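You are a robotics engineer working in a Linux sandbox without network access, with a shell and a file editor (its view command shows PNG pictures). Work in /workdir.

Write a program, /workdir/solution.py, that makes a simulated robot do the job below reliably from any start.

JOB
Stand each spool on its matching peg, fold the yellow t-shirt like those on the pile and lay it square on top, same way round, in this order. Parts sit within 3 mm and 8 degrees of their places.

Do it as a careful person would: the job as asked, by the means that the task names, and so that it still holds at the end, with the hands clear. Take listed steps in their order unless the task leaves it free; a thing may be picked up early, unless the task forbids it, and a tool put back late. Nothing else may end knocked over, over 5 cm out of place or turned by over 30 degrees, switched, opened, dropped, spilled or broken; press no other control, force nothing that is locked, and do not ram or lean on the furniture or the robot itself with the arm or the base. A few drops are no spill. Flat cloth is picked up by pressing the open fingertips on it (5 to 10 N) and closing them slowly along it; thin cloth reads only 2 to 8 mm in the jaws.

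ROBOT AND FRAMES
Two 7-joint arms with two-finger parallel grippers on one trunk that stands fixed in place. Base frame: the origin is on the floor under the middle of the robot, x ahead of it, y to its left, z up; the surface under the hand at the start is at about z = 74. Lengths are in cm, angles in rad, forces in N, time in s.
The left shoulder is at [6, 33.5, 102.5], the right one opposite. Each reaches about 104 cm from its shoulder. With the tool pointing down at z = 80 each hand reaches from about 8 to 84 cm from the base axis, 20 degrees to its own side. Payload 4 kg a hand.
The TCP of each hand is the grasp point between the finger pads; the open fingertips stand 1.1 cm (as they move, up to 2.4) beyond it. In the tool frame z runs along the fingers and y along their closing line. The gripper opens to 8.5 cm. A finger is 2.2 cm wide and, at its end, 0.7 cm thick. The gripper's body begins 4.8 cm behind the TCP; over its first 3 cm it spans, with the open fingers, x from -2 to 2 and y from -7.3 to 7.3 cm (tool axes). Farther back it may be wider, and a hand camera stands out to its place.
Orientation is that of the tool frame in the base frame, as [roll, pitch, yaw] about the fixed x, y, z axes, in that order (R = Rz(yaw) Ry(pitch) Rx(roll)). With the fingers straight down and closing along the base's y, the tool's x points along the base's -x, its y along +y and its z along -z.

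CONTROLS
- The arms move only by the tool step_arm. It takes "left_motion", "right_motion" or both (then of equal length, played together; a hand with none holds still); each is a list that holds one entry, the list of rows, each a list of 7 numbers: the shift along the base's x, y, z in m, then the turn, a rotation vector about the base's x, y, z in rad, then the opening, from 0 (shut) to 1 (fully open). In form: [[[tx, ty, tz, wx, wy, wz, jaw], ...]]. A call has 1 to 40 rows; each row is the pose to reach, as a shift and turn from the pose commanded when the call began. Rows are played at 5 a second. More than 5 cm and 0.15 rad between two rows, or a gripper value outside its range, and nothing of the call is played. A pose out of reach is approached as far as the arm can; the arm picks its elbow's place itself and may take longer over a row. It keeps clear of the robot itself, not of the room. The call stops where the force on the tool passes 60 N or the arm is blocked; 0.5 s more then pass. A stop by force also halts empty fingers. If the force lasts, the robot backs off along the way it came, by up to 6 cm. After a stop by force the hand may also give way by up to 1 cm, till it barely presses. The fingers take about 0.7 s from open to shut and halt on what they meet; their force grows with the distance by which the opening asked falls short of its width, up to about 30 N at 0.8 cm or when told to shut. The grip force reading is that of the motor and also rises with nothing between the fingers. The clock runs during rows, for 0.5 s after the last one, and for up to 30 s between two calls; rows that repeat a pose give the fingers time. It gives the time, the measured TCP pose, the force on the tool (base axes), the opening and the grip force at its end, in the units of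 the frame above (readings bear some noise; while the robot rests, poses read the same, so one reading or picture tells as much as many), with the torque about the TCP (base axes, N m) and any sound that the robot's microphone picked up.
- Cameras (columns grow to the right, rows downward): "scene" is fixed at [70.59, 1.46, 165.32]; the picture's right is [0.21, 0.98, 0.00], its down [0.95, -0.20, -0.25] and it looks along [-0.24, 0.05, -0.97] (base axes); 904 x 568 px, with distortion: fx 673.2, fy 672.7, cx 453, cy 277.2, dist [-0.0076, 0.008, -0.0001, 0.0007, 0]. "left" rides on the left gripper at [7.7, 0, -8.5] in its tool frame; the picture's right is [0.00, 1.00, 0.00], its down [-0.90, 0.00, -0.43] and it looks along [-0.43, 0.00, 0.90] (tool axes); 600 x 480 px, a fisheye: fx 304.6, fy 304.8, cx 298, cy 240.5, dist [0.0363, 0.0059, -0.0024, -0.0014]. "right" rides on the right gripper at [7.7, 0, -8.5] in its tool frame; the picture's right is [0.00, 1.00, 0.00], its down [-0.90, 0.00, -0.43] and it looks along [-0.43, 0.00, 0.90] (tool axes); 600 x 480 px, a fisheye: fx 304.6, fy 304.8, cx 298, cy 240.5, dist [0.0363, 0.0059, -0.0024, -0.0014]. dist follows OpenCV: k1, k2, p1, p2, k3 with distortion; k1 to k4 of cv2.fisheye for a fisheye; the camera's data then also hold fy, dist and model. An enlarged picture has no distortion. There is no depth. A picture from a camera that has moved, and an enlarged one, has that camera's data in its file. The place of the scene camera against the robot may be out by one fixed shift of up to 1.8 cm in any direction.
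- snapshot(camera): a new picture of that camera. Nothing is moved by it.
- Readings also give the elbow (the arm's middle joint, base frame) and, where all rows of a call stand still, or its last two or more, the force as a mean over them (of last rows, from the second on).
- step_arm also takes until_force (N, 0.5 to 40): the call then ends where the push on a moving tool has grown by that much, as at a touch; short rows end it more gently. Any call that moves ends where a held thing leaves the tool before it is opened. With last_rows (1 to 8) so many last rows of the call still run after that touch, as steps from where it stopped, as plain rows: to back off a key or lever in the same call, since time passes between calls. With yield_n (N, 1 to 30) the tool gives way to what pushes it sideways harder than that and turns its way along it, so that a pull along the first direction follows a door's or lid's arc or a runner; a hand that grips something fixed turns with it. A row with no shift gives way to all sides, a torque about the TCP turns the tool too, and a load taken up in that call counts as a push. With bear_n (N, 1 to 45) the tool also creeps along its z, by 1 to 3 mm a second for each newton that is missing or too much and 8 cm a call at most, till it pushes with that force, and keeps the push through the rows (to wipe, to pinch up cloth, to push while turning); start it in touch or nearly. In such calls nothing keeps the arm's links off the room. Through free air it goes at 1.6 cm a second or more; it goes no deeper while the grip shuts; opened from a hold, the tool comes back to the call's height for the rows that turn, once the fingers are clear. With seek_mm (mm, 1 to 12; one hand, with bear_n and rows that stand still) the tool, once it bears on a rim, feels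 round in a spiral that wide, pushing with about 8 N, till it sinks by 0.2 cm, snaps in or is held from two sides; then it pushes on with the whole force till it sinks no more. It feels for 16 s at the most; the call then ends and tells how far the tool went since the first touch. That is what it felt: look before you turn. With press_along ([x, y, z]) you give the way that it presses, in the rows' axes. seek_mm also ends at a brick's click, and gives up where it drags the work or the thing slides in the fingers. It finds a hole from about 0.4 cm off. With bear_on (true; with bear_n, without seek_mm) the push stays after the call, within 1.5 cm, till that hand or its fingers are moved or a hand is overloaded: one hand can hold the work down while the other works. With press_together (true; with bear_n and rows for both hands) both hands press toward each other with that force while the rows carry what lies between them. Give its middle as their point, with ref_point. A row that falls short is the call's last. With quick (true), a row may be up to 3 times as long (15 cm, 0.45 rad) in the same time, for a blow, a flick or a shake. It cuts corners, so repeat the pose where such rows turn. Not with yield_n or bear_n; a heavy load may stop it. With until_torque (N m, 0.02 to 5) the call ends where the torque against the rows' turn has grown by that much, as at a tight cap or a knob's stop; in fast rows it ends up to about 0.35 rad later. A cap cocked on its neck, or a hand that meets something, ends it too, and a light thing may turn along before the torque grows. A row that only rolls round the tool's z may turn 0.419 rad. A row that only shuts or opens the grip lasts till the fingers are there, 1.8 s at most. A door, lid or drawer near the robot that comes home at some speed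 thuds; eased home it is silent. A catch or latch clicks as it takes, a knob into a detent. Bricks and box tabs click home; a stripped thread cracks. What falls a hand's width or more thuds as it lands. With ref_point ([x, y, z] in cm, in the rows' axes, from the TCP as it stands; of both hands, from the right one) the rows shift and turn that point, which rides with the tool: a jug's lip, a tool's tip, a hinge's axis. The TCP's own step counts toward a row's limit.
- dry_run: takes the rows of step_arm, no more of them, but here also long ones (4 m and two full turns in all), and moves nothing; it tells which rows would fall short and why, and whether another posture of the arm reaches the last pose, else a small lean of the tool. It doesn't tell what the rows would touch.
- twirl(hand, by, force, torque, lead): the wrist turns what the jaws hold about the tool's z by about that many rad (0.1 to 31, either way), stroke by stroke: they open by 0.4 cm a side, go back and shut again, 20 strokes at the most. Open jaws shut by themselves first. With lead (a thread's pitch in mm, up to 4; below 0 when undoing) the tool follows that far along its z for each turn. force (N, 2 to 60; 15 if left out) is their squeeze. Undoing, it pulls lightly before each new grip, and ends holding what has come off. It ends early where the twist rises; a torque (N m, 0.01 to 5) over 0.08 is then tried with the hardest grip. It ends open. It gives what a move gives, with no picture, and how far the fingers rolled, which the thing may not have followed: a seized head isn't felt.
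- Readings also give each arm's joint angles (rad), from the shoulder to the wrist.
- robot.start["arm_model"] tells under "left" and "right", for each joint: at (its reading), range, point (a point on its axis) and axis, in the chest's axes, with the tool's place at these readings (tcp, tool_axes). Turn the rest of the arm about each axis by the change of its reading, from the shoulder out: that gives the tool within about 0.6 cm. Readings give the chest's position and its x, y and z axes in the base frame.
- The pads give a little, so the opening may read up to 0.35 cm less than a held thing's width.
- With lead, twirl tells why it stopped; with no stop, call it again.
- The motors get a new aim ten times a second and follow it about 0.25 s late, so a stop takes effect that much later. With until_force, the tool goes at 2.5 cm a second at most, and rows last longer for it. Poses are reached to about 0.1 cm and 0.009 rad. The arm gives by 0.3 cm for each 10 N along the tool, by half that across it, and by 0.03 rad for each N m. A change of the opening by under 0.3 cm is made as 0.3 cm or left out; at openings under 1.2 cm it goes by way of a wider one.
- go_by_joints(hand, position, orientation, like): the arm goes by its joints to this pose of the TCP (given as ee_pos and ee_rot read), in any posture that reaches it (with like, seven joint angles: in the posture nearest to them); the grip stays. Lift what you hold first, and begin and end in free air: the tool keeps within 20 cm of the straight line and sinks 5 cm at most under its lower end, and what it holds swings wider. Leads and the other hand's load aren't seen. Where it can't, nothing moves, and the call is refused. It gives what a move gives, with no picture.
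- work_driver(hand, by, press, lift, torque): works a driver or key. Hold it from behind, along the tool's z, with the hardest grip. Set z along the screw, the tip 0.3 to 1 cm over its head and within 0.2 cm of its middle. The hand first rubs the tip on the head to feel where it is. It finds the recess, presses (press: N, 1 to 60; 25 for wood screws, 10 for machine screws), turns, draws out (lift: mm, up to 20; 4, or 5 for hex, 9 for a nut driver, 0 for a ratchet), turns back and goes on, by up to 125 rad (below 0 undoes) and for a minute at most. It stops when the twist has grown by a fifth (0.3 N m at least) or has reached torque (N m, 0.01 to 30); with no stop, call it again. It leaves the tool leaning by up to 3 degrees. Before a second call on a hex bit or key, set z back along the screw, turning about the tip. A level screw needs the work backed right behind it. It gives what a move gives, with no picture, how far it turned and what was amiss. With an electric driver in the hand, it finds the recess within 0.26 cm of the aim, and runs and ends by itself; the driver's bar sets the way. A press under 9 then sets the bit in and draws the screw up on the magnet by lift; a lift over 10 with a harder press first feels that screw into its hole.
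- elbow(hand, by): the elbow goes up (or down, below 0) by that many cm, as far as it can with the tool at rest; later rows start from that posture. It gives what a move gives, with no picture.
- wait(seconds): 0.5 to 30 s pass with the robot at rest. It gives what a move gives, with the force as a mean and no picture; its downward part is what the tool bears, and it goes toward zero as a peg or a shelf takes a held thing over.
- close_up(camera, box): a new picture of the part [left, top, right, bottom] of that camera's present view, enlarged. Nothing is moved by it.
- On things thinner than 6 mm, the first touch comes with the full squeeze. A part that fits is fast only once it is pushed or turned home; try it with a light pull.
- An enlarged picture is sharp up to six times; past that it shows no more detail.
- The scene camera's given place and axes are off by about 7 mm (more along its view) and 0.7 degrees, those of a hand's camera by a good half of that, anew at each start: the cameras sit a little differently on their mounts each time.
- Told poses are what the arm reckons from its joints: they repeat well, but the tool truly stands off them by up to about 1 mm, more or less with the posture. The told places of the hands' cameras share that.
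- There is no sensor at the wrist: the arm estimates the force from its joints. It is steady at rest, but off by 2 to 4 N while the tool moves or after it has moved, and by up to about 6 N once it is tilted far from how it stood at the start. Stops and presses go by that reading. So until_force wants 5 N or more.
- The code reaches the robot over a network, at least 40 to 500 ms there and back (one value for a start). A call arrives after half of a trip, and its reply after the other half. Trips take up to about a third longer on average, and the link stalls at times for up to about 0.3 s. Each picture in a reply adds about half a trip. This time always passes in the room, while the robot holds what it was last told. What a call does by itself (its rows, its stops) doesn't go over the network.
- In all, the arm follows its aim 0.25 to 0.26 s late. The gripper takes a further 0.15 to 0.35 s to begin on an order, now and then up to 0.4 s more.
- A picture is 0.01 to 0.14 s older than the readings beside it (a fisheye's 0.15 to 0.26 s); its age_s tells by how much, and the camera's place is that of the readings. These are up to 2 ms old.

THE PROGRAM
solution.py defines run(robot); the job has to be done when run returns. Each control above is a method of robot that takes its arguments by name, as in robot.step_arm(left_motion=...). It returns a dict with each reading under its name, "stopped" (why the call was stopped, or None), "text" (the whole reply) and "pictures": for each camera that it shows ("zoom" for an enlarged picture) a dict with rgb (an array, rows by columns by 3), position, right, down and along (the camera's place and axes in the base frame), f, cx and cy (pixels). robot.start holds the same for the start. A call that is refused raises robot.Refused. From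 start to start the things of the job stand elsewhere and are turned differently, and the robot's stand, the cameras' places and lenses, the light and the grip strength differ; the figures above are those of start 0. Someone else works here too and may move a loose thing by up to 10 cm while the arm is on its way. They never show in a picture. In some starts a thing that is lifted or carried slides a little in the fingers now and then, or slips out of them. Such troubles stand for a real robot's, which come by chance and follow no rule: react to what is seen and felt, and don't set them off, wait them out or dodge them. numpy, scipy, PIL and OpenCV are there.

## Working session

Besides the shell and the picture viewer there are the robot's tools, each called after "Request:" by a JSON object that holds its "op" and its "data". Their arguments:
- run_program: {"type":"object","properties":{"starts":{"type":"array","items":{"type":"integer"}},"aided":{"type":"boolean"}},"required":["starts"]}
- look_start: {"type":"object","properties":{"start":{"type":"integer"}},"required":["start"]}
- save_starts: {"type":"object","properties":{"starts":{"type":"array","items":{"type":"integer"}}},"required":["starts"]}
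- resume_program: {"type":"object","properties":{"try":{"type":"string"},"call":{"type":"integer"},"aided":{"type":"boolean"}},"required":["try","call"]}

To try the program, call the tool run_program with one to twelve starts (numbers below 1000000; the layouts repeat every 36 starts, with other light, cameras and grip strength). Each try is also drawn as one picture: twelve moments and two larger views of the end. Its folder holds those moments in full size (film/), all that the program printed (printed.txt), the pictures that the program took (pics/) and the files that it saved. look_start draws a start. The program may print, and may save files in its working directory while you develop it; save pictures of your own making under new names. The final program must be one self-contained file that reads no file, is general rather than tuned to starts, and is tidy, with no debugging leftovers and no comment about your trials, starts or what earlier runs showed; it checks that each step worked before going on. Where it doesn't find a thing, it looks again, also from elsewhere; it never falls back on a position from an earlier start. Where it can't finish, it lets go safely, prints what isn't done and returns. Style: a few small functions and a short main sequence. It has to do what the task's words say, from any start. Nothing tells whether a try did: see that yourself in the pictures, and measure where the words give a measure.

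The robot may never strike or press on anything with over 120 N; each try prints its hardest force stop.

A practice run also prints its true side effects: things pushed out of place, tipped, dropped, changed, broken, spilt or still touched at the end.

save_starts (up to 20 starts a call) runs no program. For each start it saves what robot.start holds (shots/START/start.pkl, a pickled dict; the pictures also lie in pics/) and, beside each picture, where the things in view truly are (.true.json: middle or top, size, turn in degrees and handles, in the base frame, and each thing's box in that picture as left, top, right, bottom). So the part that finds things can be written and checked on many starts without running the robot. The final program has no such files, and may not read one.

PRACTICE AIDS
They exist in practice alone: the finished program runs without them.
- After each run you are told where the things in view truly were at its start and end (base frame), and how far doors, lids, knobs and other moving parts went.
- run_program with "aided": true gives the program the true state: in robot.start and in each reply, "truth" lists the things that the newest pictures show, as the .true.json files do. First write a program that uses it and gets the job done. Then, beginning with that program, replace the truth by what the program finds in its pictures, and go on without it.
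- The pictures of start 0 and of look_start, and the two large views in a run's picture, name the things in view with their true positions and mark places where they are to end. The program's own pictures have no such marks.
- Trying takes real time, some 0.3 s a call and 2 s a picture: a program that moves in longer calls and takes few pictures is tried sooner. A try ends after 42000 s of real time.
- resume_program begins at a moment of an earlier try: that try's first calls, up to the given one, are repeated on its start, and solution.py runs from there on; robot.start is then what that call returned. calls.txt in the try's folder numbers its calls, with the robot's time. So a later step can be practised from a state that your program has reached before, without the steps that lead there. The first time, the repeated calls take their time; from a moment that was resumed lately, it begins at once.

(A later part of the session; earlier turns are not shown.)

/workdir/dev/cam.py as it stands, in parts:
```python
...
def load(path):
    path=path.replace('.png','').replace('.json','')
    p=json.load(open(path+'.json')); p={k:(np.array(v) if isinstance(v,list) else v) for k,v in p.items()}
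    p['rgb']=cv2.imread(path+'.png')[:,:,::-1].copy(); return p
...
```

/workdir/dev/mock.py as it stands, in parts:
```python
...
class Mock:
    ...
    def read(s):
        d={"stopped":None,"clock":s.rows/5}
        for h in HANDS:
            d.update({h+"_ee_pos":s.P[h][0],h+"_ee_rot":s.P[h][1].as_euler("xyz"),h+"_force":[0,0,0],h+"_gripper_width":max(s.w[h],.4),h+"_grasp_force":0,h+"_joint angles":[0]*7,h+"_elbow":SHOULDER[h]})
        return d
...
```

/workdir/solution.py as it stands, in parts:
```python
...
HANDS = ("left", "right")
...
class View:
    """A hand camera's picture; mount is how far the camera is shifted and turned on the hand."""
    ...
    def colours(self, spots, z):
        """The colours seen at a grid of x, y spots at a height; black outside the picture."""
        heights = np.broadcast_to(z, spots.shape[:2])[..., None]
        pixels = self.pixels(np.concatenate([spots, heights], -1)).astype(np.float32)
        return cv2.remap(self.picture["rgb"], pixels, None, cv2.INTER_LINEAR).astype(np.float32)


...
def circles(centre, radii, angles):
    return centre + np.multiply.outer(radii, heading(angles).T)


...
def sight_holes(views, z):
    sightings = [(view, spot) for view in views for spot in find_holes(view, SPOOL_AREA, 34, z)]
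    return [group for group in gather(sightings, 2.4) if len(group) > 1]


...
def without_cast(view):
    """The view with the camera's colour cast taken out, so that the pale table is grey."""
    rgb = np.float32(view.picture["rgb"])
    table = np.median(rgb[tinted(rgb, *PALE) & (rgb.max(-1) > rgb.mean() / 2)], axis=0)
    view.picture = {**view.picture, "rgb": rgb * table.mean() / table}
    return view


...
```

```bash
cd /workdir; cat src/a_motion.py src/c_spools.py; cat dev/keep.sh; ls data/065_start2019 | head -5; ls; 
```

```text
"""Stand the spools on their pegs, fold the yellow t-shirt and lay it on the pile.

Lengths are in cm, angles in rad, all in the base frame.
"""
from collections import namedtuple
from contextlib import suppress

import cv2
import numpy as np
from scipy.optimize import least_squares, linear_sum_assignment
from scipy.spatial.transform import Rotation

TABLE = 74.0
HANDS = ("left", "right")
SIDE = {"left": 1, "right": -1}
SHOULDER = {hand: np.array([6.0, 33.5 * side, 102.5]) for hand, side in SIDE.items()}
WRIST_REACH = 28.0, 71.8    # shoulder to wrist, with the elbow short of its limits
HOME_JOINTS = [-0.2, 0.35, -0.4, 1.55, 0.15, 1.3, -0.3]
WRIST_TO_TIP = 33.4
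TCP_TO_TIP = 2.35           # with the fingers nearly shut
OPEN = 8.5

# A hand pose is [x, y, z, yaw, lean, tilt, opening]; x, y, z lie between the fingertips.
# At yaw 0 the camera is on the robot's side of the hand and the jaws close along y.
# Lean swings the fingers toward the camera's side, tilt swings them along the closing line.
YAW, LEAN, TILT, WIDTH = 3, 4, 5, 6


class Failure(Exception):
    """A step can't be finished."""


# ---------------------------------------------------------------- motion

def pose(point, z, yaw, lean=0.0, tilt=0.0, width=OPEN):
    return np.array([point[0], point[1], z, yaw, lean, tilt, width], float)


def moved(p, by=(0.0, 0.0), up=0.0, **new):
    """A copy of a pose, shifted, and with any of z, yaw, lean, tilt and width replaced."""
    q = np.array(p, float)
    q[:3] += [by[0], by[1], up]
    for name, value in new.items():
        q[{"z": 2, "yaw": YAW, "lean": LEAN, "tilt": TILT, "width": WIDTH}[name]] = value
    return q


def heading(angle):
    return np.array([np.cos(angle), np.sin(angle)])


def bearing(vector):
    return np.arctan2(vector[1], vector[0])


def nearest(angle, to, period=2 * np.pi):
    """The angle, give or take whole periods, that lies nearest to another."""
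    return (angle - to + period / 2) % period - period / 2 + to


def easy_yaw(hand, point):
    """The yaw at which the wrist is in the middle of its range."""
    return bearing(point[:2] - SHOULDER[hand][:2]) + np.pi * SIDE[hand]


def rotation(p):
    return Rotation.from_euler("ZYX", [p[YAW] + np.pi, -p[LEAN], np.pi - p[TILT]])


def tcp(p):
    return p[:3] - TCP_TO_TIP * rotation(p).apply([0, 0, 1])


def wrist(p):
    return p[:3] - WRIST_TO_TIP * rotation(p).apply([0, 0, 1])


def reachable(hand, poses):
    return all(WRIST_REACH[0] < np.linalg.norm(wrist(p) - SHOULDER[hand]) < WRIST_REACH[1] for p in poses)


def least_angle(hand, poses, name, first, last):
    """The lean or tilt nearest to first, on the way to last, at which all poses are in reach."""
    for angle in np.linspace(first, last, 25):
        if reachable(hand, [moved(p, **{name: angle}) for p in poses]):
            break
    return angle


def slanted(hand, p, usual=0.0):
    """A pose with the fingers swung away from the shoulder, as nearly by the usual angle as is in reach."""
    away = heading(bearing(p[:2] - SHOULDER[hand][:2]) - p[YAW])
    swings = usual + np.array(sorted(np.arange(-40, 41) * 0.02, key=abs))
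    options = [moved(p, lean=p[LEAN] - swing * away[0], tilt=p[TILT] + swing * away[1]) for swing in swings]
    return next((option for option in options if reachable(hand, [option])), options[0])


def touching(p):
    """A pose raised so that the lowest corner of the fingertips, not their middle, is at its height."""
    return moved(p, up=0.9 * abs(np.sin(p[LEAN])) + 0.7 * abs(np.sin(p[TILT])))


def shortening(width):
    """How much less far the fingers reach when they are open."""
    return 5.615 - np.sqrt(5.715 ** 2 - (width / 2 - 0.5) ** 2)


def parked(hand):
    return pose((46, 29 * SIDE[hand]), 102, np.pi * SIDE[hand])


class Arms:
    """Moves the hands through poses and keeps track of where they were told to be."""

    def __init__(self, robot):
        self.robot = robot
        self.reading = robot.start
        self.mount = {hand: np.zeros(6) for hand in HANDS}
        self.aim = {}
        for hand in HANDS:
            gripping = self.reading[f"{hand}_grasp_force"] > 2
            self.aim[hand] = self.measured(hand, 0.0 if gripping else self.width(hand))

    def width(self, hand):
        return self.reading[f"{hand}_gripper_width"]

    def push(self, hand):
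        return self.reading[f"{hand}_force"][2]

    def measured(self, hand, width=0.0):
        turn = Rotation.from_euler("xyz", self.reading[f"{hand}_ee_rot"])
        yaw, pitch, roll = turn.as_euler("ZYX")
        tip = self.reading[f"{hand}_ee_pos"] + TCP_TO_TIP * turn.apply([0, 0, 1])
        yaw = nearest(yaw + np.pi, easy_yaw(hand, tip))
        return pose(tip, tip[2], yaw, -pitch, (-roll) % (2 * np.pi) - np.pi, width)

    def play(self, paths, pressing=False, **options):
        """Plays one pose a row; tells whether the hands came to the last ones."""
        count = max(len(path) for path in paths.values())
        paths = {hand: path + path[-1:] * (count - len(path)) for hand, path in paths.items()}
        for first in range(0, count, 40):
            parts = {hand: path[first:first + 40] for hand, path in paths.items()}
            rows = {f"{hand}_motion": [[self.row(hand, p) for p in part]] for hand, part in parts.items()}
            self.reading = self.robot.step_arm(**rows, **options)
            arrived = [self.settle(hand, part[-1], pressing) for hand, part in parts.items()]
            if not all(arrived):
                return False
        return True

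    def row(self, hand, p):
        shift = (tcp(p) - tcp(self.aim[hand])) / 100
        turn = (rotation(p) * rotation(self.aim[hand]).inv()).as_rotvec()
        return [float(value) for value in (*shift, *turn, np.clip(p[WIDTH] / OPEN, 0, 1))]

    def settle(self, hand, goal, pressing):
        actual = self.measured(hand, goal[WIDTH])
        miss = np.linalg.norm(actual[:3] - goal[:3]) + 10 * np.linalg.norm(actual[3:6] - goal[3:6])
        stopped = bool(self.reading["stopped"])
        self.aim[hand] = actual if stopped or miss > (1.5 if pressing else 0.35) else goal
        return not stopped and miss < 1.5

    def go(self, ways, step=4.0, **options):
        """Moves the hands together, in straight lines through their lists of poses."""
        paths = {hand: [self.aim[hand]] for hand in ways}
        for goals in zip(*ways.values()):
            gaps = [goal - path[-1] for goal, path in zip(goals, paths.values())]
            shift = max(np.linalg.norm(gap[:3]) for gap in gaps)
            turn = max(np.hypot(abs(gap[YAW]) + abs(gap[TILT]), gap[LEAN]) for gap in gaps)
            count = int(np.ceil(max(1, shift / step, turn / 0.135)))
            for gap, path in zip(gaps, paths.values()):
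                path += [path[-1] + gap * (k + 1) / count for k in range(count)]
        return self.play({hand: path[1:] for hand, path in paths.items()}, **options)

    def travel(self, goals, height):
        """Rises to a safe height, crosses over and comes to rest at the goals."""
        for _ in range(3):
            ways = {}
            for hand, goal in goals.items():
                self.mend_posture(hand)
                raised = [moved(p, z=max(p[2], height)) for p in (self.aim[hand], goal)]
                ways[hand] = [slanted(hand, p) for p in np.linspace(*raised, 5)] + [goal]
            if self.go(ways):
                return True
            if self.reading["stopped"]:
                height += 3
        return False

    def mend_posture(self, hand):
        """Rights a wrist that has flipped over, or an elbow that has drifted toward a wall or the other arm."""
        aside = heading(bearing(wrist(self.aim[hand]) - SHOULDER[hand]) + np.pi / 2)
        if abs(self.reading[f"{hand}_joint angles"][4]) > 2.1:
            self.go({hand: [slanted(hand, moved(self.aim[hand], z=98))]})
            self.home(hand)
        elif abs((self.reading[f"{hand}_elbow"] - SHOULDER[hand])[:2] @ aside) > 11:
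            self.reading = self.robot.elbow(hand=hand, by=30)

    def home(self, hand):
        """Parks an arm in the posture that leaves its wrist room to turn both ways."""
        goal = parked(hand)
        self.reading = self.robot.go_by_joints(hand=hand, position=tcp(goal).tolist(), like=HOME_JOINTS,
                                               orientation=rotation(goal).as_euler("xyz").tolist())
        self.aim[hand] = self.measured(hand, OPEN)

    def look(self, hand, where=None):
        if where is not None:
            self.travel({hand: where}, 90)
        return View(self.robot.snapshot(camera=hand)["pictures"][hand], self.mount[hand])


# ---------------------------------------------------------------- finding the spools

WOOD = (18, 54), (0.25, 0.74)       # hues and saturations
BOARD = TABLE + 1.6
SPOOL_HEIGHT = 4.0
SPOOL_RADIUS = 1.45
PEG_PITCH = 4.6
SPOOL_AREA = np.array([62.0, 12.0])     # where to look for the spools: in front of the left arm

Spool = namedtuple("Spool", "spot top tint")


def find_holes(view, centre, reach, z):
    """The middles of spool tops at a height: dark holes in rings of bare wood."""
    spots = grid(centre, reach, 8)
    colours = view.colours(spots, z)
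    light = colours[..., 0] + 1
    ring = ring_mean(light, 0.7, 1.15, 8)
    even = ring_mean(light ** 2, 0.7, 1.15, 8) < 1.012 * ring ** 2
    wooden = (ring_mean(tinted(colours, *WOOD), 0.7, 1.15, 8) > 0.85) & (ring > 80)
    dark = 1 - ring_mean(light, 0, 0.25, 8) / ring
    return [centre_hole(view, spot, z) for spot in peaks(dark * (even & wooden), spots, 0.38, 2.0)]


def darkness(light, scale):
    """How much darker than its surroundings each pixel of a small spot is."""
    disc = cv2.getStructuringElement(cv2.MORPH_ELLIPSE, (int(1.5 * scale) | 1,) * 2)
    return 1 - light / cv2.morphologyEx(light, cv2.MORPH_CLOSE, disc)


def centre_hole(view, spot, z):
    for _ in range(3):
        spots = grid(spot, 1.5, 20)
        inside = np.linalg.norm(spots - spot, axis=-1) < 0.7
        dark = darkness(view.colours(spots, z)[..., 0] + 1, 20) * inside
        weight = np.clip(dark / (dark.max() + 1e-6) - 0.35, 0, 0.35) + 1e-9
        spot = np.tensordot(weight, spots, 2) / weight.sum()
    return spot


def close_hole(view, expected, z):
    """The hole of a spool near the fingers, where their shadow may lie on it; or None."""
    spots = grid(expected, 3, 15)
    colours = view.colours(spots, z)
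    dark = darkness(cv2.GaussianBlur(colours[..., 0], (5, 5), 0) + 1, 15)
    wooden = ring_mean(tinted(colours, (5, 54), (0.25, 0.9)), 0.6, 1.1, 15) > 0.75
    score = ring_mean(dark, 0, 0.3, 15) - ring_mean(dark, 0.55, 0.9, 15)
    found = peaks(score * wooden * (np.linalg.norm(spots - expected, axis=-1) < 1.5), spots, 0.35, 3)
    return centre_hole(view, found[0], z) if found else None


def gather(sightings, within):
    """Groups (view, spot) pairs by the thing that they show."""
    groups = []
    for view, spot in sightings:
        near = [group for group in groups if np.linalg.norm(group[0][1] - spot) < within]
        if near:
            near[0].append((view, spot))
        else:
            groups.append([(view, spot)])
    return groups


def fit_mount(groups, z):
    """The camera mount at which all views agree on where the spots are."""
    rays = [[(view.picture, view.pixels(np.append(spot, z))) for view, spot in group] for group in groups]

    def errors(mount):
        seen = [np.array([View(picture, mount).spot(pixel, z) for picture, pixel in group]) for group in rays]
        scatter = np.concatenate([spots - spots.mean(0) for spots in seen]).ravel()
        return np.append(scatter / 0.04, mount / np.repeat([0.3, 0.006], 3))

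    return least_squares(errors, np.zeros(6), loss="soft_l1", x_scale=np.repeat([0.3, 0.006], 3)).x


def survey(arms, hand, centre):
    """Views of an area from several places and sides."""
    side = SIDE[hand]
    return [arms.look(hand, slanted(hand, pose(centre + (x, y * side), z, yaw * side)))
            for x, y, z, yaw in ((-10, -3, 100, 1.6), (9, -5, 95, 1.6), (2, -3, 102, 3.1), (-4, 6, 100, 4.4))]


def sight_holes(views, z):
    sightings = [(view, spot) for view in views for spot in find_holes(view, SPOOL_AREA, 34, z)]
    return [group for group in gather(sightings, 2.4) if len(group) > 1]


def calibrate(arms, hand, centre):
    """Finds how a hand's camera sits on its mount from the standing spools."""
    views = survey(arms, hand, centre)
    groups = sight_holes(views, TABLE + SPOOL_HEIGHT)
    if groups:
        arms.mount[hand] = fit_mount(groups, TABLE + SPOOL_HEIGHT)
    return [View(view.picture, arms.mount[hand]) for view in views]


def find_spools(views):
    spools, guess = [], BOARD + SPOOL_HEIGHT - 0.8
    for group in sight_holes(views, guess):
        def spots(z):
            return np.array([view.spot(view.pixels(np.append(spot, guess)), z) for view, spot in group])

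        top = min(np.arange(guess - 1.2, guess + 4, 0.1), key=lambda z: spots(z).var(0).sum())
        spot = spots(top).mean(0)
        spools.append(Spool(spot, top, thread_tint(views, spot, top)))
    return spools


def thread_tint(views, spot, top):
    """The thread shows in the views that look at a spool from well to its side."""
    def slope(view):
        return np.linalg.norm(view.place[:2] - spot) / (view.place[2] - top)

    samples = []
    for view in views:
        if slope(view) >= min(0.35, max(map(slope, views))):
            facing = bearing(view.place[:2] - spot) + np.linspace(-0.6, 0.6, 7)
            heights = top - np.linspace(1.6, 3.0, 6)[:, None]
            samples.append(view.colours(circles(spot, np.full(6, 1.25), facing), heights))
    return typical_tint(samples)


def find_pegs(views, about):
    """The five pegs in their order along the holder, which points about that way; or None."""
    def holder(along, across):
        from_peg = np.hypot(nearest(along, 0, PEG_PITCH), across)
        board = (along < 11.8) & (across < 2.6)
        bare, discs = board & (from_peg > 2.05), board & (from_peg > 0.9) & (from_peg < 1.9)
        around = (along < 13.7) & (across < 4.5) & ((along > 12.4) | (across > 3.2))
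        return [mean_over(bare) - mean_over(discs) / 2 - mean_over(around)]

    spots = grid(SPOOL_AREA, 36, 4)
    wood = np.mean([tinted(view.colours(spots, BOARD), *WOOD) for view in views], 0)
    score, centre, angle = best_match(spots, [wood], holder, 14, about + np.radians(np.arange(-90, 90, 2)))
    return centre + np.outer(np.arange(-2, 3), PEG_PITCH * heading(angle)) if score > 0.25 else None


def off_holder(spots, pegs):
    """How far spots are from the line of the pegs."""
    return off_edge(spots.reshape(-1, 2), pegs[[0, -1]]).reshape(spots.shape[:-1])


def find_fallen(views, centre, reach, wanted, pegs):
    """The middle and the axis of a spool on its side: thread of a tint between two wooden rims; or None."""
    def spool(along, across):
        thread, rims = (along < 1.4) & (across < 1.1), (along > 1.6) & (along < 2.05) & (across < 1.3)
        around = (along < 3.2) & (across < 2.3) & ((along > 2.5) | (across > 1.6))
        return (mean_over(thread) - mean_over(rims) / 2 - mean_over(around) / 2,
                mean_over(rims) - mean_over(thread) / 2 - mean_over(around))

    spots = grid(centre, reach, 8)
    colours = [view.colours(spots, TABLE + SPOOL_RADIUS) for view in views]
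    free = off_holder(spots, pegs) > 2.6
    thread = np.mean([np.exp(-((tint(seen) - wanted) ** 2).sum(-1) / 0.05) for seen in colours], 0) * free
    wood = np.mean([tinted(seen, *WOOD) for seen in colours], 0) * free
    score, middle, angle = best_match(spots, [thread, wood], spool, 4, np.arange(40) * np.pi / 40)
    DEBUG("fallen", len(views), float(score), middle, np.degrees(angle))
    return (middle, angle) if score > 0.55 else None


def disc_tint(views, peg):
    return typical_tint([view.colours(circles(peg, [1.0, 1.3], np.arange(24) * np.pi / 12), BOARD) for view in views])


def centre_disc(view, peg, wanted):
    """The exact middle of the coloured disc round a peg, or None if it isn't there."""
    spots = grid(peg, 4.5, 10)
    alike = np.linalg.norm(tint(view.colours(spots, BOARD)) - wanted, axis=-1) < 0.16
    score = ring_mean(alike, 1.0, 2.05, 10) - ring_mean(alike, 2.05, 2.4, 10)
    found = peaks(score * (np.linalg.norm(spots - peg, axis=-1) < 2), spots, 0.4, 5)
    if not found:
        return None
    middle, angles = found[0], np.arange(48) * np.pi / 24
    for radii in (np.arange(1.6, 2.5, 0.01), np.arange(1.75, 2.35, 0.01)):
        rays = circles(middle, radii, angles)
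        colours = view.colours(rays, BOARD)
        change = np.linalg.norm(colours[14:] - colours[:-14], axis=-1)
        edge = rays[change.argmax(0) + 7, np.arange(len(angles))]
        middle = least_squares(lambda fit: np.linalg.norm(edge - fit[:2], axis=1) - fit[2], [*middle, 2.05],
                               loss="cauchy", f_scale=0.03).x[:2]
    return middle


# ---------------------------------------------------------------- placing the spools

GRIP_DEPTH = 3.1        # of the fingertips under a spool's top
CARRY = BOARD + 2 * SPOOL_HEIGHT - GRIP_DEPTH + 1.5


def holding(spot, top, yaw, lean, width=0.0):
    """The pose whose pads lie on the sides of a spool with that top."""
    return pose(spot - 2.4 * np.tan(lean) * heading(yaw), top - GRIP_DEPTH, yaw, lean, 0, width)


def peg_yaw(pegs):
    """The yaw at which the jaws close across the holder."""
    return nearest(bearing(pegs[-1] - pegs[0]), np.pi, np.pi)


def choose_grip(spool, peg, spools, pegs):
    """The yaw and lean that are in reach and leave the fingers most room beside a spool."""
    obstacles = [(other.spot, 1.5) for other in spools if other is not spool]
    obstacles += [(spot, 2.4) for spot in np.linspace(pegs[0], pegs[-1], 9)]
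    options = []
    for turn in np.linspace(-1.6, 1.6, 17):
        yaw = easy_yaw("left", spool.spot) + turn
        poses = [holding(spool.spot, top, yaw, 0) for top in (spool.top, CARRY + GRIP_DEPTH)]
        poses.append(pose(peg, CARRY, peg_yaw(pegs)))
        lean = least_angle("left", poses, "lean", 0.2, 0.65)
        fingers = spool.spot + np.outer([-2.9, 2.9], heading(yaw + np.pi / 2))
        room = min(np.linalg.norm(fingers - spot, axis=1).min() - radius for spot, radius in obstacles)
        in_reach = reachable("left", [moved(p, lean=lean) for p in poses])
        options.append((in_reach, min(room, 2.6) - 0.2 * abs(turn) - lean, yaw, lean))
    return max(options)[2:]


def holds_spool(arms):
    return 2.4 < arms.width("left") < 3.4


def pick_spool(arms, spool, yaw, lean):
    """Looks once more from just above a spool and lifts it; returns where it stood, or None."""
    hover = moved(holding(spool.spot, spool.top, yaw, lean, 4.6), z=CARRY)
    if not arms.travel({"left": hover}, CARRY):
        return None
    spot = close_hole(arms.look("left"), spool.spot, spool.top)
    if spot is None:
        return None
    grip = holding(spot, spool.top, yaw, lean, 4.6)
    arms.go({"left": [moved(grip, z=CARRY - 1)]})
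    if not arms.go({"left": [grip]}, step=1, until_force=9):
        return None
    arms.go({"left": [moved(grip, width=0)]})
    if holds_spool(arms) and arms.go({"left": [moved(grip, z=CARRY, width=0)]}, step=2) and holds_spool(arms):
        return spot
    return None


def seat_spool(arms, peg, wanted, yaw, lean):
    """Lines the held spool's hole up with a peg and lowers it; tells whether it went home."""
    top = CARRY + GRIP_DEPTH
    short = peg + 5 * heading(yaw)
    if not arms.go({"left": [holding(short, top, yaw, lean)]}, step=3) or not holds_spool(arms):
        return False
    view = arms.look("left")
    hole, peg = close_hole(view, short, top), centre_disc(view, peg, wanted)
    if hole is None or peg is None:
        DEBUG("NOT SEEN", hole, peg)
        return False
    seat = moved(arms.measured("left"), peg - hole, z=BOARD + SPOOL_HEIGHT - GRIP_DEPTH, yaw=yaw, lean=lean, tilt=0)
    DEBUG("hole off", hole - short, "peg", peg)
    arms.go({"left": [moved(seat, z=CARRY)]}, step=2)
    for shift in [(0, 0), *circles(0, 0.25, yaw + np.array([0, 2, 4, 1, 3, 5]) * np.pi / 3)]:
        if not holds_spool(arms):
            break
        arms.go({"left": [moved(arms.aim["left"], z=seat[2] + 3.9), moved(seat, shift, 3.9)]}, step=2)
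        arms.go({"left": [moved(seat, shift, -0.2)]}, step=0.5, until_force=7)
        DEBUG("seat", np.float64(shift), arms.measured("left")[2] - seat[2], arms.width("left"))
        if arms.measured("left")[2] < seat[2] + 1.4:
            return holds_spool(arms)
    return False


def let_go(arms, width=4.6):
    here = moved(arms.aim["left"], width=width)
    arms.go({"left": [here]})
    arms.go({"left": [moved(here, z=max(here[2], CARRY))]}, step=2)


def set_down(arms, spot, yaw, lean):
    """Stands a held spool on the table, so that it can be taken afresh."""
    down = holding(spot, TABLE + SPOOL_HEIGHT, yaw, lean)
    arms.go({"left": [moved(arms.aim["left"], z=CARRY), moved(down, z=CARRY)]}, step=3)
    arms.go({"left": [moved(down, up=-0.2)]}, step=0.5, until_force=7)


def place_spool(arms, spool, k, spools, pegs, tints):
    yaw, lean = choose_grip(spool, pegs[k], spools, pegs)
    stood = pick_spool(arms, spool, yaw, lean)
    DEBUG("pick", k, spool.spot, stood, yaw, lean, arms.width("left"))
    seated = stood is not None and seat_spool(arms, pegs[k], tints[k], peg_yaw(pegs), lean)
    if stood is not None and not seated and holds_spool(arms):
        set_down(arms, stood, yaw, lean)
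    let_go(arms)
    return seated


def fallen_grips(middle, axis, pegs):
    """Grips of a spool on its side, best first; each with whether the hand can then stand it up."""
    options = []
    for quarter in range(4):
        yaw, across = nearest(axis + quarter * np.pi / 2, easy_yaw("left", middle)), quarter % 2 == 0
        half = SPOOL_RADIUS if across else SPOOL_HEIGHT / 2
        room = off_holder(middle + np.outer([-1, 1], (half + 1) * heading(yaw + np.pi / 2)), pegs).min() - 2.6
        grip = slanted("left", pose(middle, TABLE + 6, yaw, -0.25 * across, 0, 2 * half + 1.6))
        grip[:3] = [*middle, TABLE + SPOOL_RADIUS] + rotation(grip).apply([0, 0, 0.8])
        strain = abs(yaw - easy_yaw("left", middle))
        stands = across and grip[LEAN] < -0.1
        options.append(((strain < 2.8, min(room, 1.2), stands, across, -strain), grip, stands))
    return [option[1:] for option in sorted(options, key=lambda option: option[0], reverse=True)]


def right_spool(arms, wanted, pegs, views):
    """Stands a fallen spool up beside the holder; one that is hard to get at is first only laid there."""
    found = find_fallen(views, SPOOL_AREA, 36, wanted, pegs)
    if found is None:
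        return
    above = slanted("left", pose(found[0] - (3, 0), 84, np.pi, 0.3))
    found = find_fallen([arms.look("left", above)], found[0], 7, wanted, pegs)
    if found is None:
        return
    grip, stands = fallen_grips(*found, pegs)[0]
    DEBUG("right", grip, stands)
    if arms.travel({"left": moved(grip, up=5)}, CARRY + 2) and arms.go({"left": [grip]}, step=1, until_force=9):
        arms.go({"left": [moved(grip, width=0)]})
        yaw = peg_yaw(pegs) + nearest(grip[YAW] - found[1], 0, np.pi)
        down = pose(pegs[3] + 10 * heading(peg_yaw(pegs) + np.pi / 2), grip[2], yaw, grip[LEAN], 0, 0)
        if stands:
            down = moved(down, z=TABLE + 1.7, lean=min(grip[LEAN] + 1.45, 1.15))
        if arms.width("left") > 2 and arms.go({"left": [moved(grip, z=CARRY + 2, width=0), moved(down, z=CARRY + 2),
                                                        moved(down, up=1.5)]}, step=3):
            arms.go({"left": [moved(down, up=-0.2)]}, step=0.5, until_force=7)
    DEBUG("righted", arms.measured("left"), arms.width("left"))
    let_go(arms, 6)


def match_spools(spools, tints):
    """Each peg's number with the spool of its colour."""
    unlike = np.array([[np.linalg.norm(spool.tint - wanted) for spool in spools] for wanted in tints])
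    pairs = zip(*linear_sum_assignment(unlike.reshape(len(tints), -1)))
    DEBUG("match", np.float64([unlike[k, j] for k, j in zip(*linear_sum_assignment(unlike.reshape(len(tints), -1)))]), np.float64([s.top for s in spools]))
    return {k: spools[j] for k, j in pairs}


def on_peg(spool, peg):
    return np.linalg.norm(spool.spot - peg) < 0.9 and abs(spool.top - BOARD - SPOOL_HEIGHT) < 0.7


def stand_spools(arms, views):
    """Puts the spools on their pegs until a survey shows them all there; returns the pegs."""
    axis, tints = 0.0, None
    for attempt in range(10):
        pegs = find_pegs(views, axis)
        if pegs is not None:
            axis = bearing(pegs[-1] - pegs[0])
            tints = tints or [disc_tint(views, peg) for peg in pegs]
            spools = find_spools(views)
            matched = match_spools(spools, tints)
            loose = [k for k, spool in matched.items() if not on_peg(spool, pegs[k])]
            if len(matched) == len(pegs) and not loose:
                return pegs
            if not loose:
                missing = [wanted for k, wanted in enumerate(tints) if k not in matched]
                right_spool(arms, missing[attempt % len(missing)], pegs, views)
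            for k in loose[::-1]:
                if not place_spool(arms, matched[k], k, spools, pegs, tints):
                    DEBUG("FAILED", k)
                    break
                spools = [spool for spool in spools if spool is not matched[k]]
        views = survey(arms, "left", SPOOL_AREA + 3 * (attempt % 3) * heading(2.0 * attempt))
    raise Failure("not all spools are on their pegs")
#!/bin/bash
# keep.sh NNN : copy the pictures of a run to data/
cd /workdir; mkdir -p data; for r in runs/$1_*; do d=data/$(basename $r); mkdir -p $d; cp $r/pics/* $r/*.json $r/*.txt $r/shots.jpg $d/ 2>/dev/null; done; date
000_left.json
000_left.png
000_right.json
000_right.png
000_scene.json
data
dev
pics
runs
shots
solution.py
src
start0
```

```bash
cd /workdir; cat > dev/t33.py <<'E'
import sys,glob
from dev.cam import load
exec(open("/workdir/solution.py").read())
from multiprocessing import Pool
def one(d):
    out=[]
    for hand in HANDS:
        F=sorted(glob.glob(d+"/*_%s.png"%hand))[1:5]
        V=[View(load(f),np.zeros(6)) for f in F]
        if len(V)<4: continue
        G=sight_holes(V,78.0)
        if len(G)<3: out.append((d,hand,len(G),None)); continue
        raw=[];bal=[]
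        for g in G:
            for v,s in g:
                w=without_cast(View(v.picture,np.zeros(6)))
                for L,x in ((raw,v),(bal,w)):
                    L.append(np.median(cv2.cvtColor(x.colours(circles(s,[.8,1.0],np.arange(24)*np.pi/12),78.),cv2.COLOR_RGB2HSV).reshape(-1,3),axis=0))
        sc=None
        out.append((d,hand,sum(map(len,G)),np.r_[np.min(raw,0),np.max(raw,0),np.min(bal,0)[:2],np.max(bal,0)[:2]]))
    return out
if __name__=="__main__":
    D={}
    for d in sorted(glob.glob("/workdir/data/0[3-6]*")): 
        if len(glob.glob(d+"/*_left.png"))>8: D[d.split("_")[1]]=d
    R=sum(Pool(2).map(one,list(D.values())),[])
    np.set_printoptions(suppress=True,linewidth=150)
    print([r[:3] for r in R if r[3] is None])
    R=[r for r in R if r[3] is not None]
    print(len(R),"n, raw min hsv, raw max hsv, bal min hs, bal max hs\n",np.percentile([[r[2],*r[3]] for r in R],[0,5,50,95,100],axis=0).round(2))
    for r in sorted(R,key=lambda r:r[3][1])[:5]+sorted(R,key=lambda r:r[2])[:5]: print(r[0][-13:],r[1],r[2],r[3].round(2))
E
time dev/py dev/t33.py; for s in 064_start1028 064_start1030 064_start1039 065_start2019 065_start2027 065_start2038; do echo $s; ls data/$s/*.txt; wc -l < data/$s/calls.txt; grep -n -i "left the\|slip\|thud\|stopp" data/$s/calls.txt | head -5; done; head -12 data/064_start1028/calls.txt | cut -c1-200
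```

```text
[('/workdir/data/045_start203', 'left', 0)]
176 n, raw min hsv, raw max hsv, bal min hs, bal max hs
 [[ 15.    27.61   0.32 114.    32.62   0.42 177.5   26.16   0.32  31.02   0.45]
 [ 18.    28.9    0.36 134.75  35.04   0.48 201.75  26.94   0.39  32.61   0.49]
 [ 20.    32.87   0.44 177.25  37.58   0.57 227.    29.71   0.46  34.3    0.58]
 [ 20.    37.66   0.51 213.5   41.91   0.65 254.62  33.59   0.51  36.54   0.65]
 [ 20.    42.77   0.54 242.    46.99   0.68 255.    35.41   0.54  40.86   0.67]]
/052_start226 left 20 [ 42.77   0.32 236.    46.99   0.43 255.    33.49   0.4   36.36   0.48]
/052_start228 left 20 [ 40.     0.33 204.    41.65   0.42 230.    33.24   0.43  34.8    0.51]
/041_start213 left 19 [ 36.55   0.33 240.    42.24   0.48 255.    35.25   0.32  40.86   0.45]
/041_start213 right 17 [ 31.47   0.33 169.    38.73   0.61 255.    30.32   0.34  36.54   0.6 ]
/063_start337 right 20 [ 32.75   0.35 171.    41.88   0.6  254.    28.74   0.39  35.43   0.62]
/041_start187 right 15 [ 31.76   0.41 147.5   41.02   0.58 219.    27.24   0.45  34.76   0.61]
/060_start263 right 15 [ 30.93   0.45 168.    37.65   0.58 212.    28.15   0.48  34.57   0.59]
064_start1015 right 15 [ 32.12   0.4  173.    38.32   0.57 228.    30.98   0.41  36.6    0.57]
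065_start2023 right 15 [ 38.55   0.37 181.    45.35   0.52 236.    30.64   0.45  36.28   0.58]
/030_start117 right 17 [ 31.76   0.4  182.5   37.65   0.57 238.    31.04   0.42  36.72   0.58]
064_start1028
data/064_start1028/calls.txt
data/064_start1028/printed.txt
213
064_start1030
data/064_start1030/calls.txt
data/064_start1030/printed.txt
216
064_start1039
data/064_start1039/calls.txt
data/064_start1039/printed.txt
234
065_start2019
data/065_start2019/calls.txt
data/065_start2019/printed.txt
211
065_start2027
data/065_start2027/calls.txt
data/065_start2027/printed.txt
193
065_start2038
data/065_start2038/calls.txt
data/065_start2038/printed.txt
192
1 8.8 s go_by_joints
2 17.5 s go_by_joints
3 21.1 s step_arm
4 21.4 s snapshot
5 24.4 s step_arm
6 24.7 s snapshot
7 29.0 s step_arm
8 29.3 s snapshot
9 33.1 s step_arm
10 33.3 s snapshot
11 37.9 s step_arm
12 41.5 s step_arm
real	2m26.648s
user	3m57.057s
sys	0m27.493s
```

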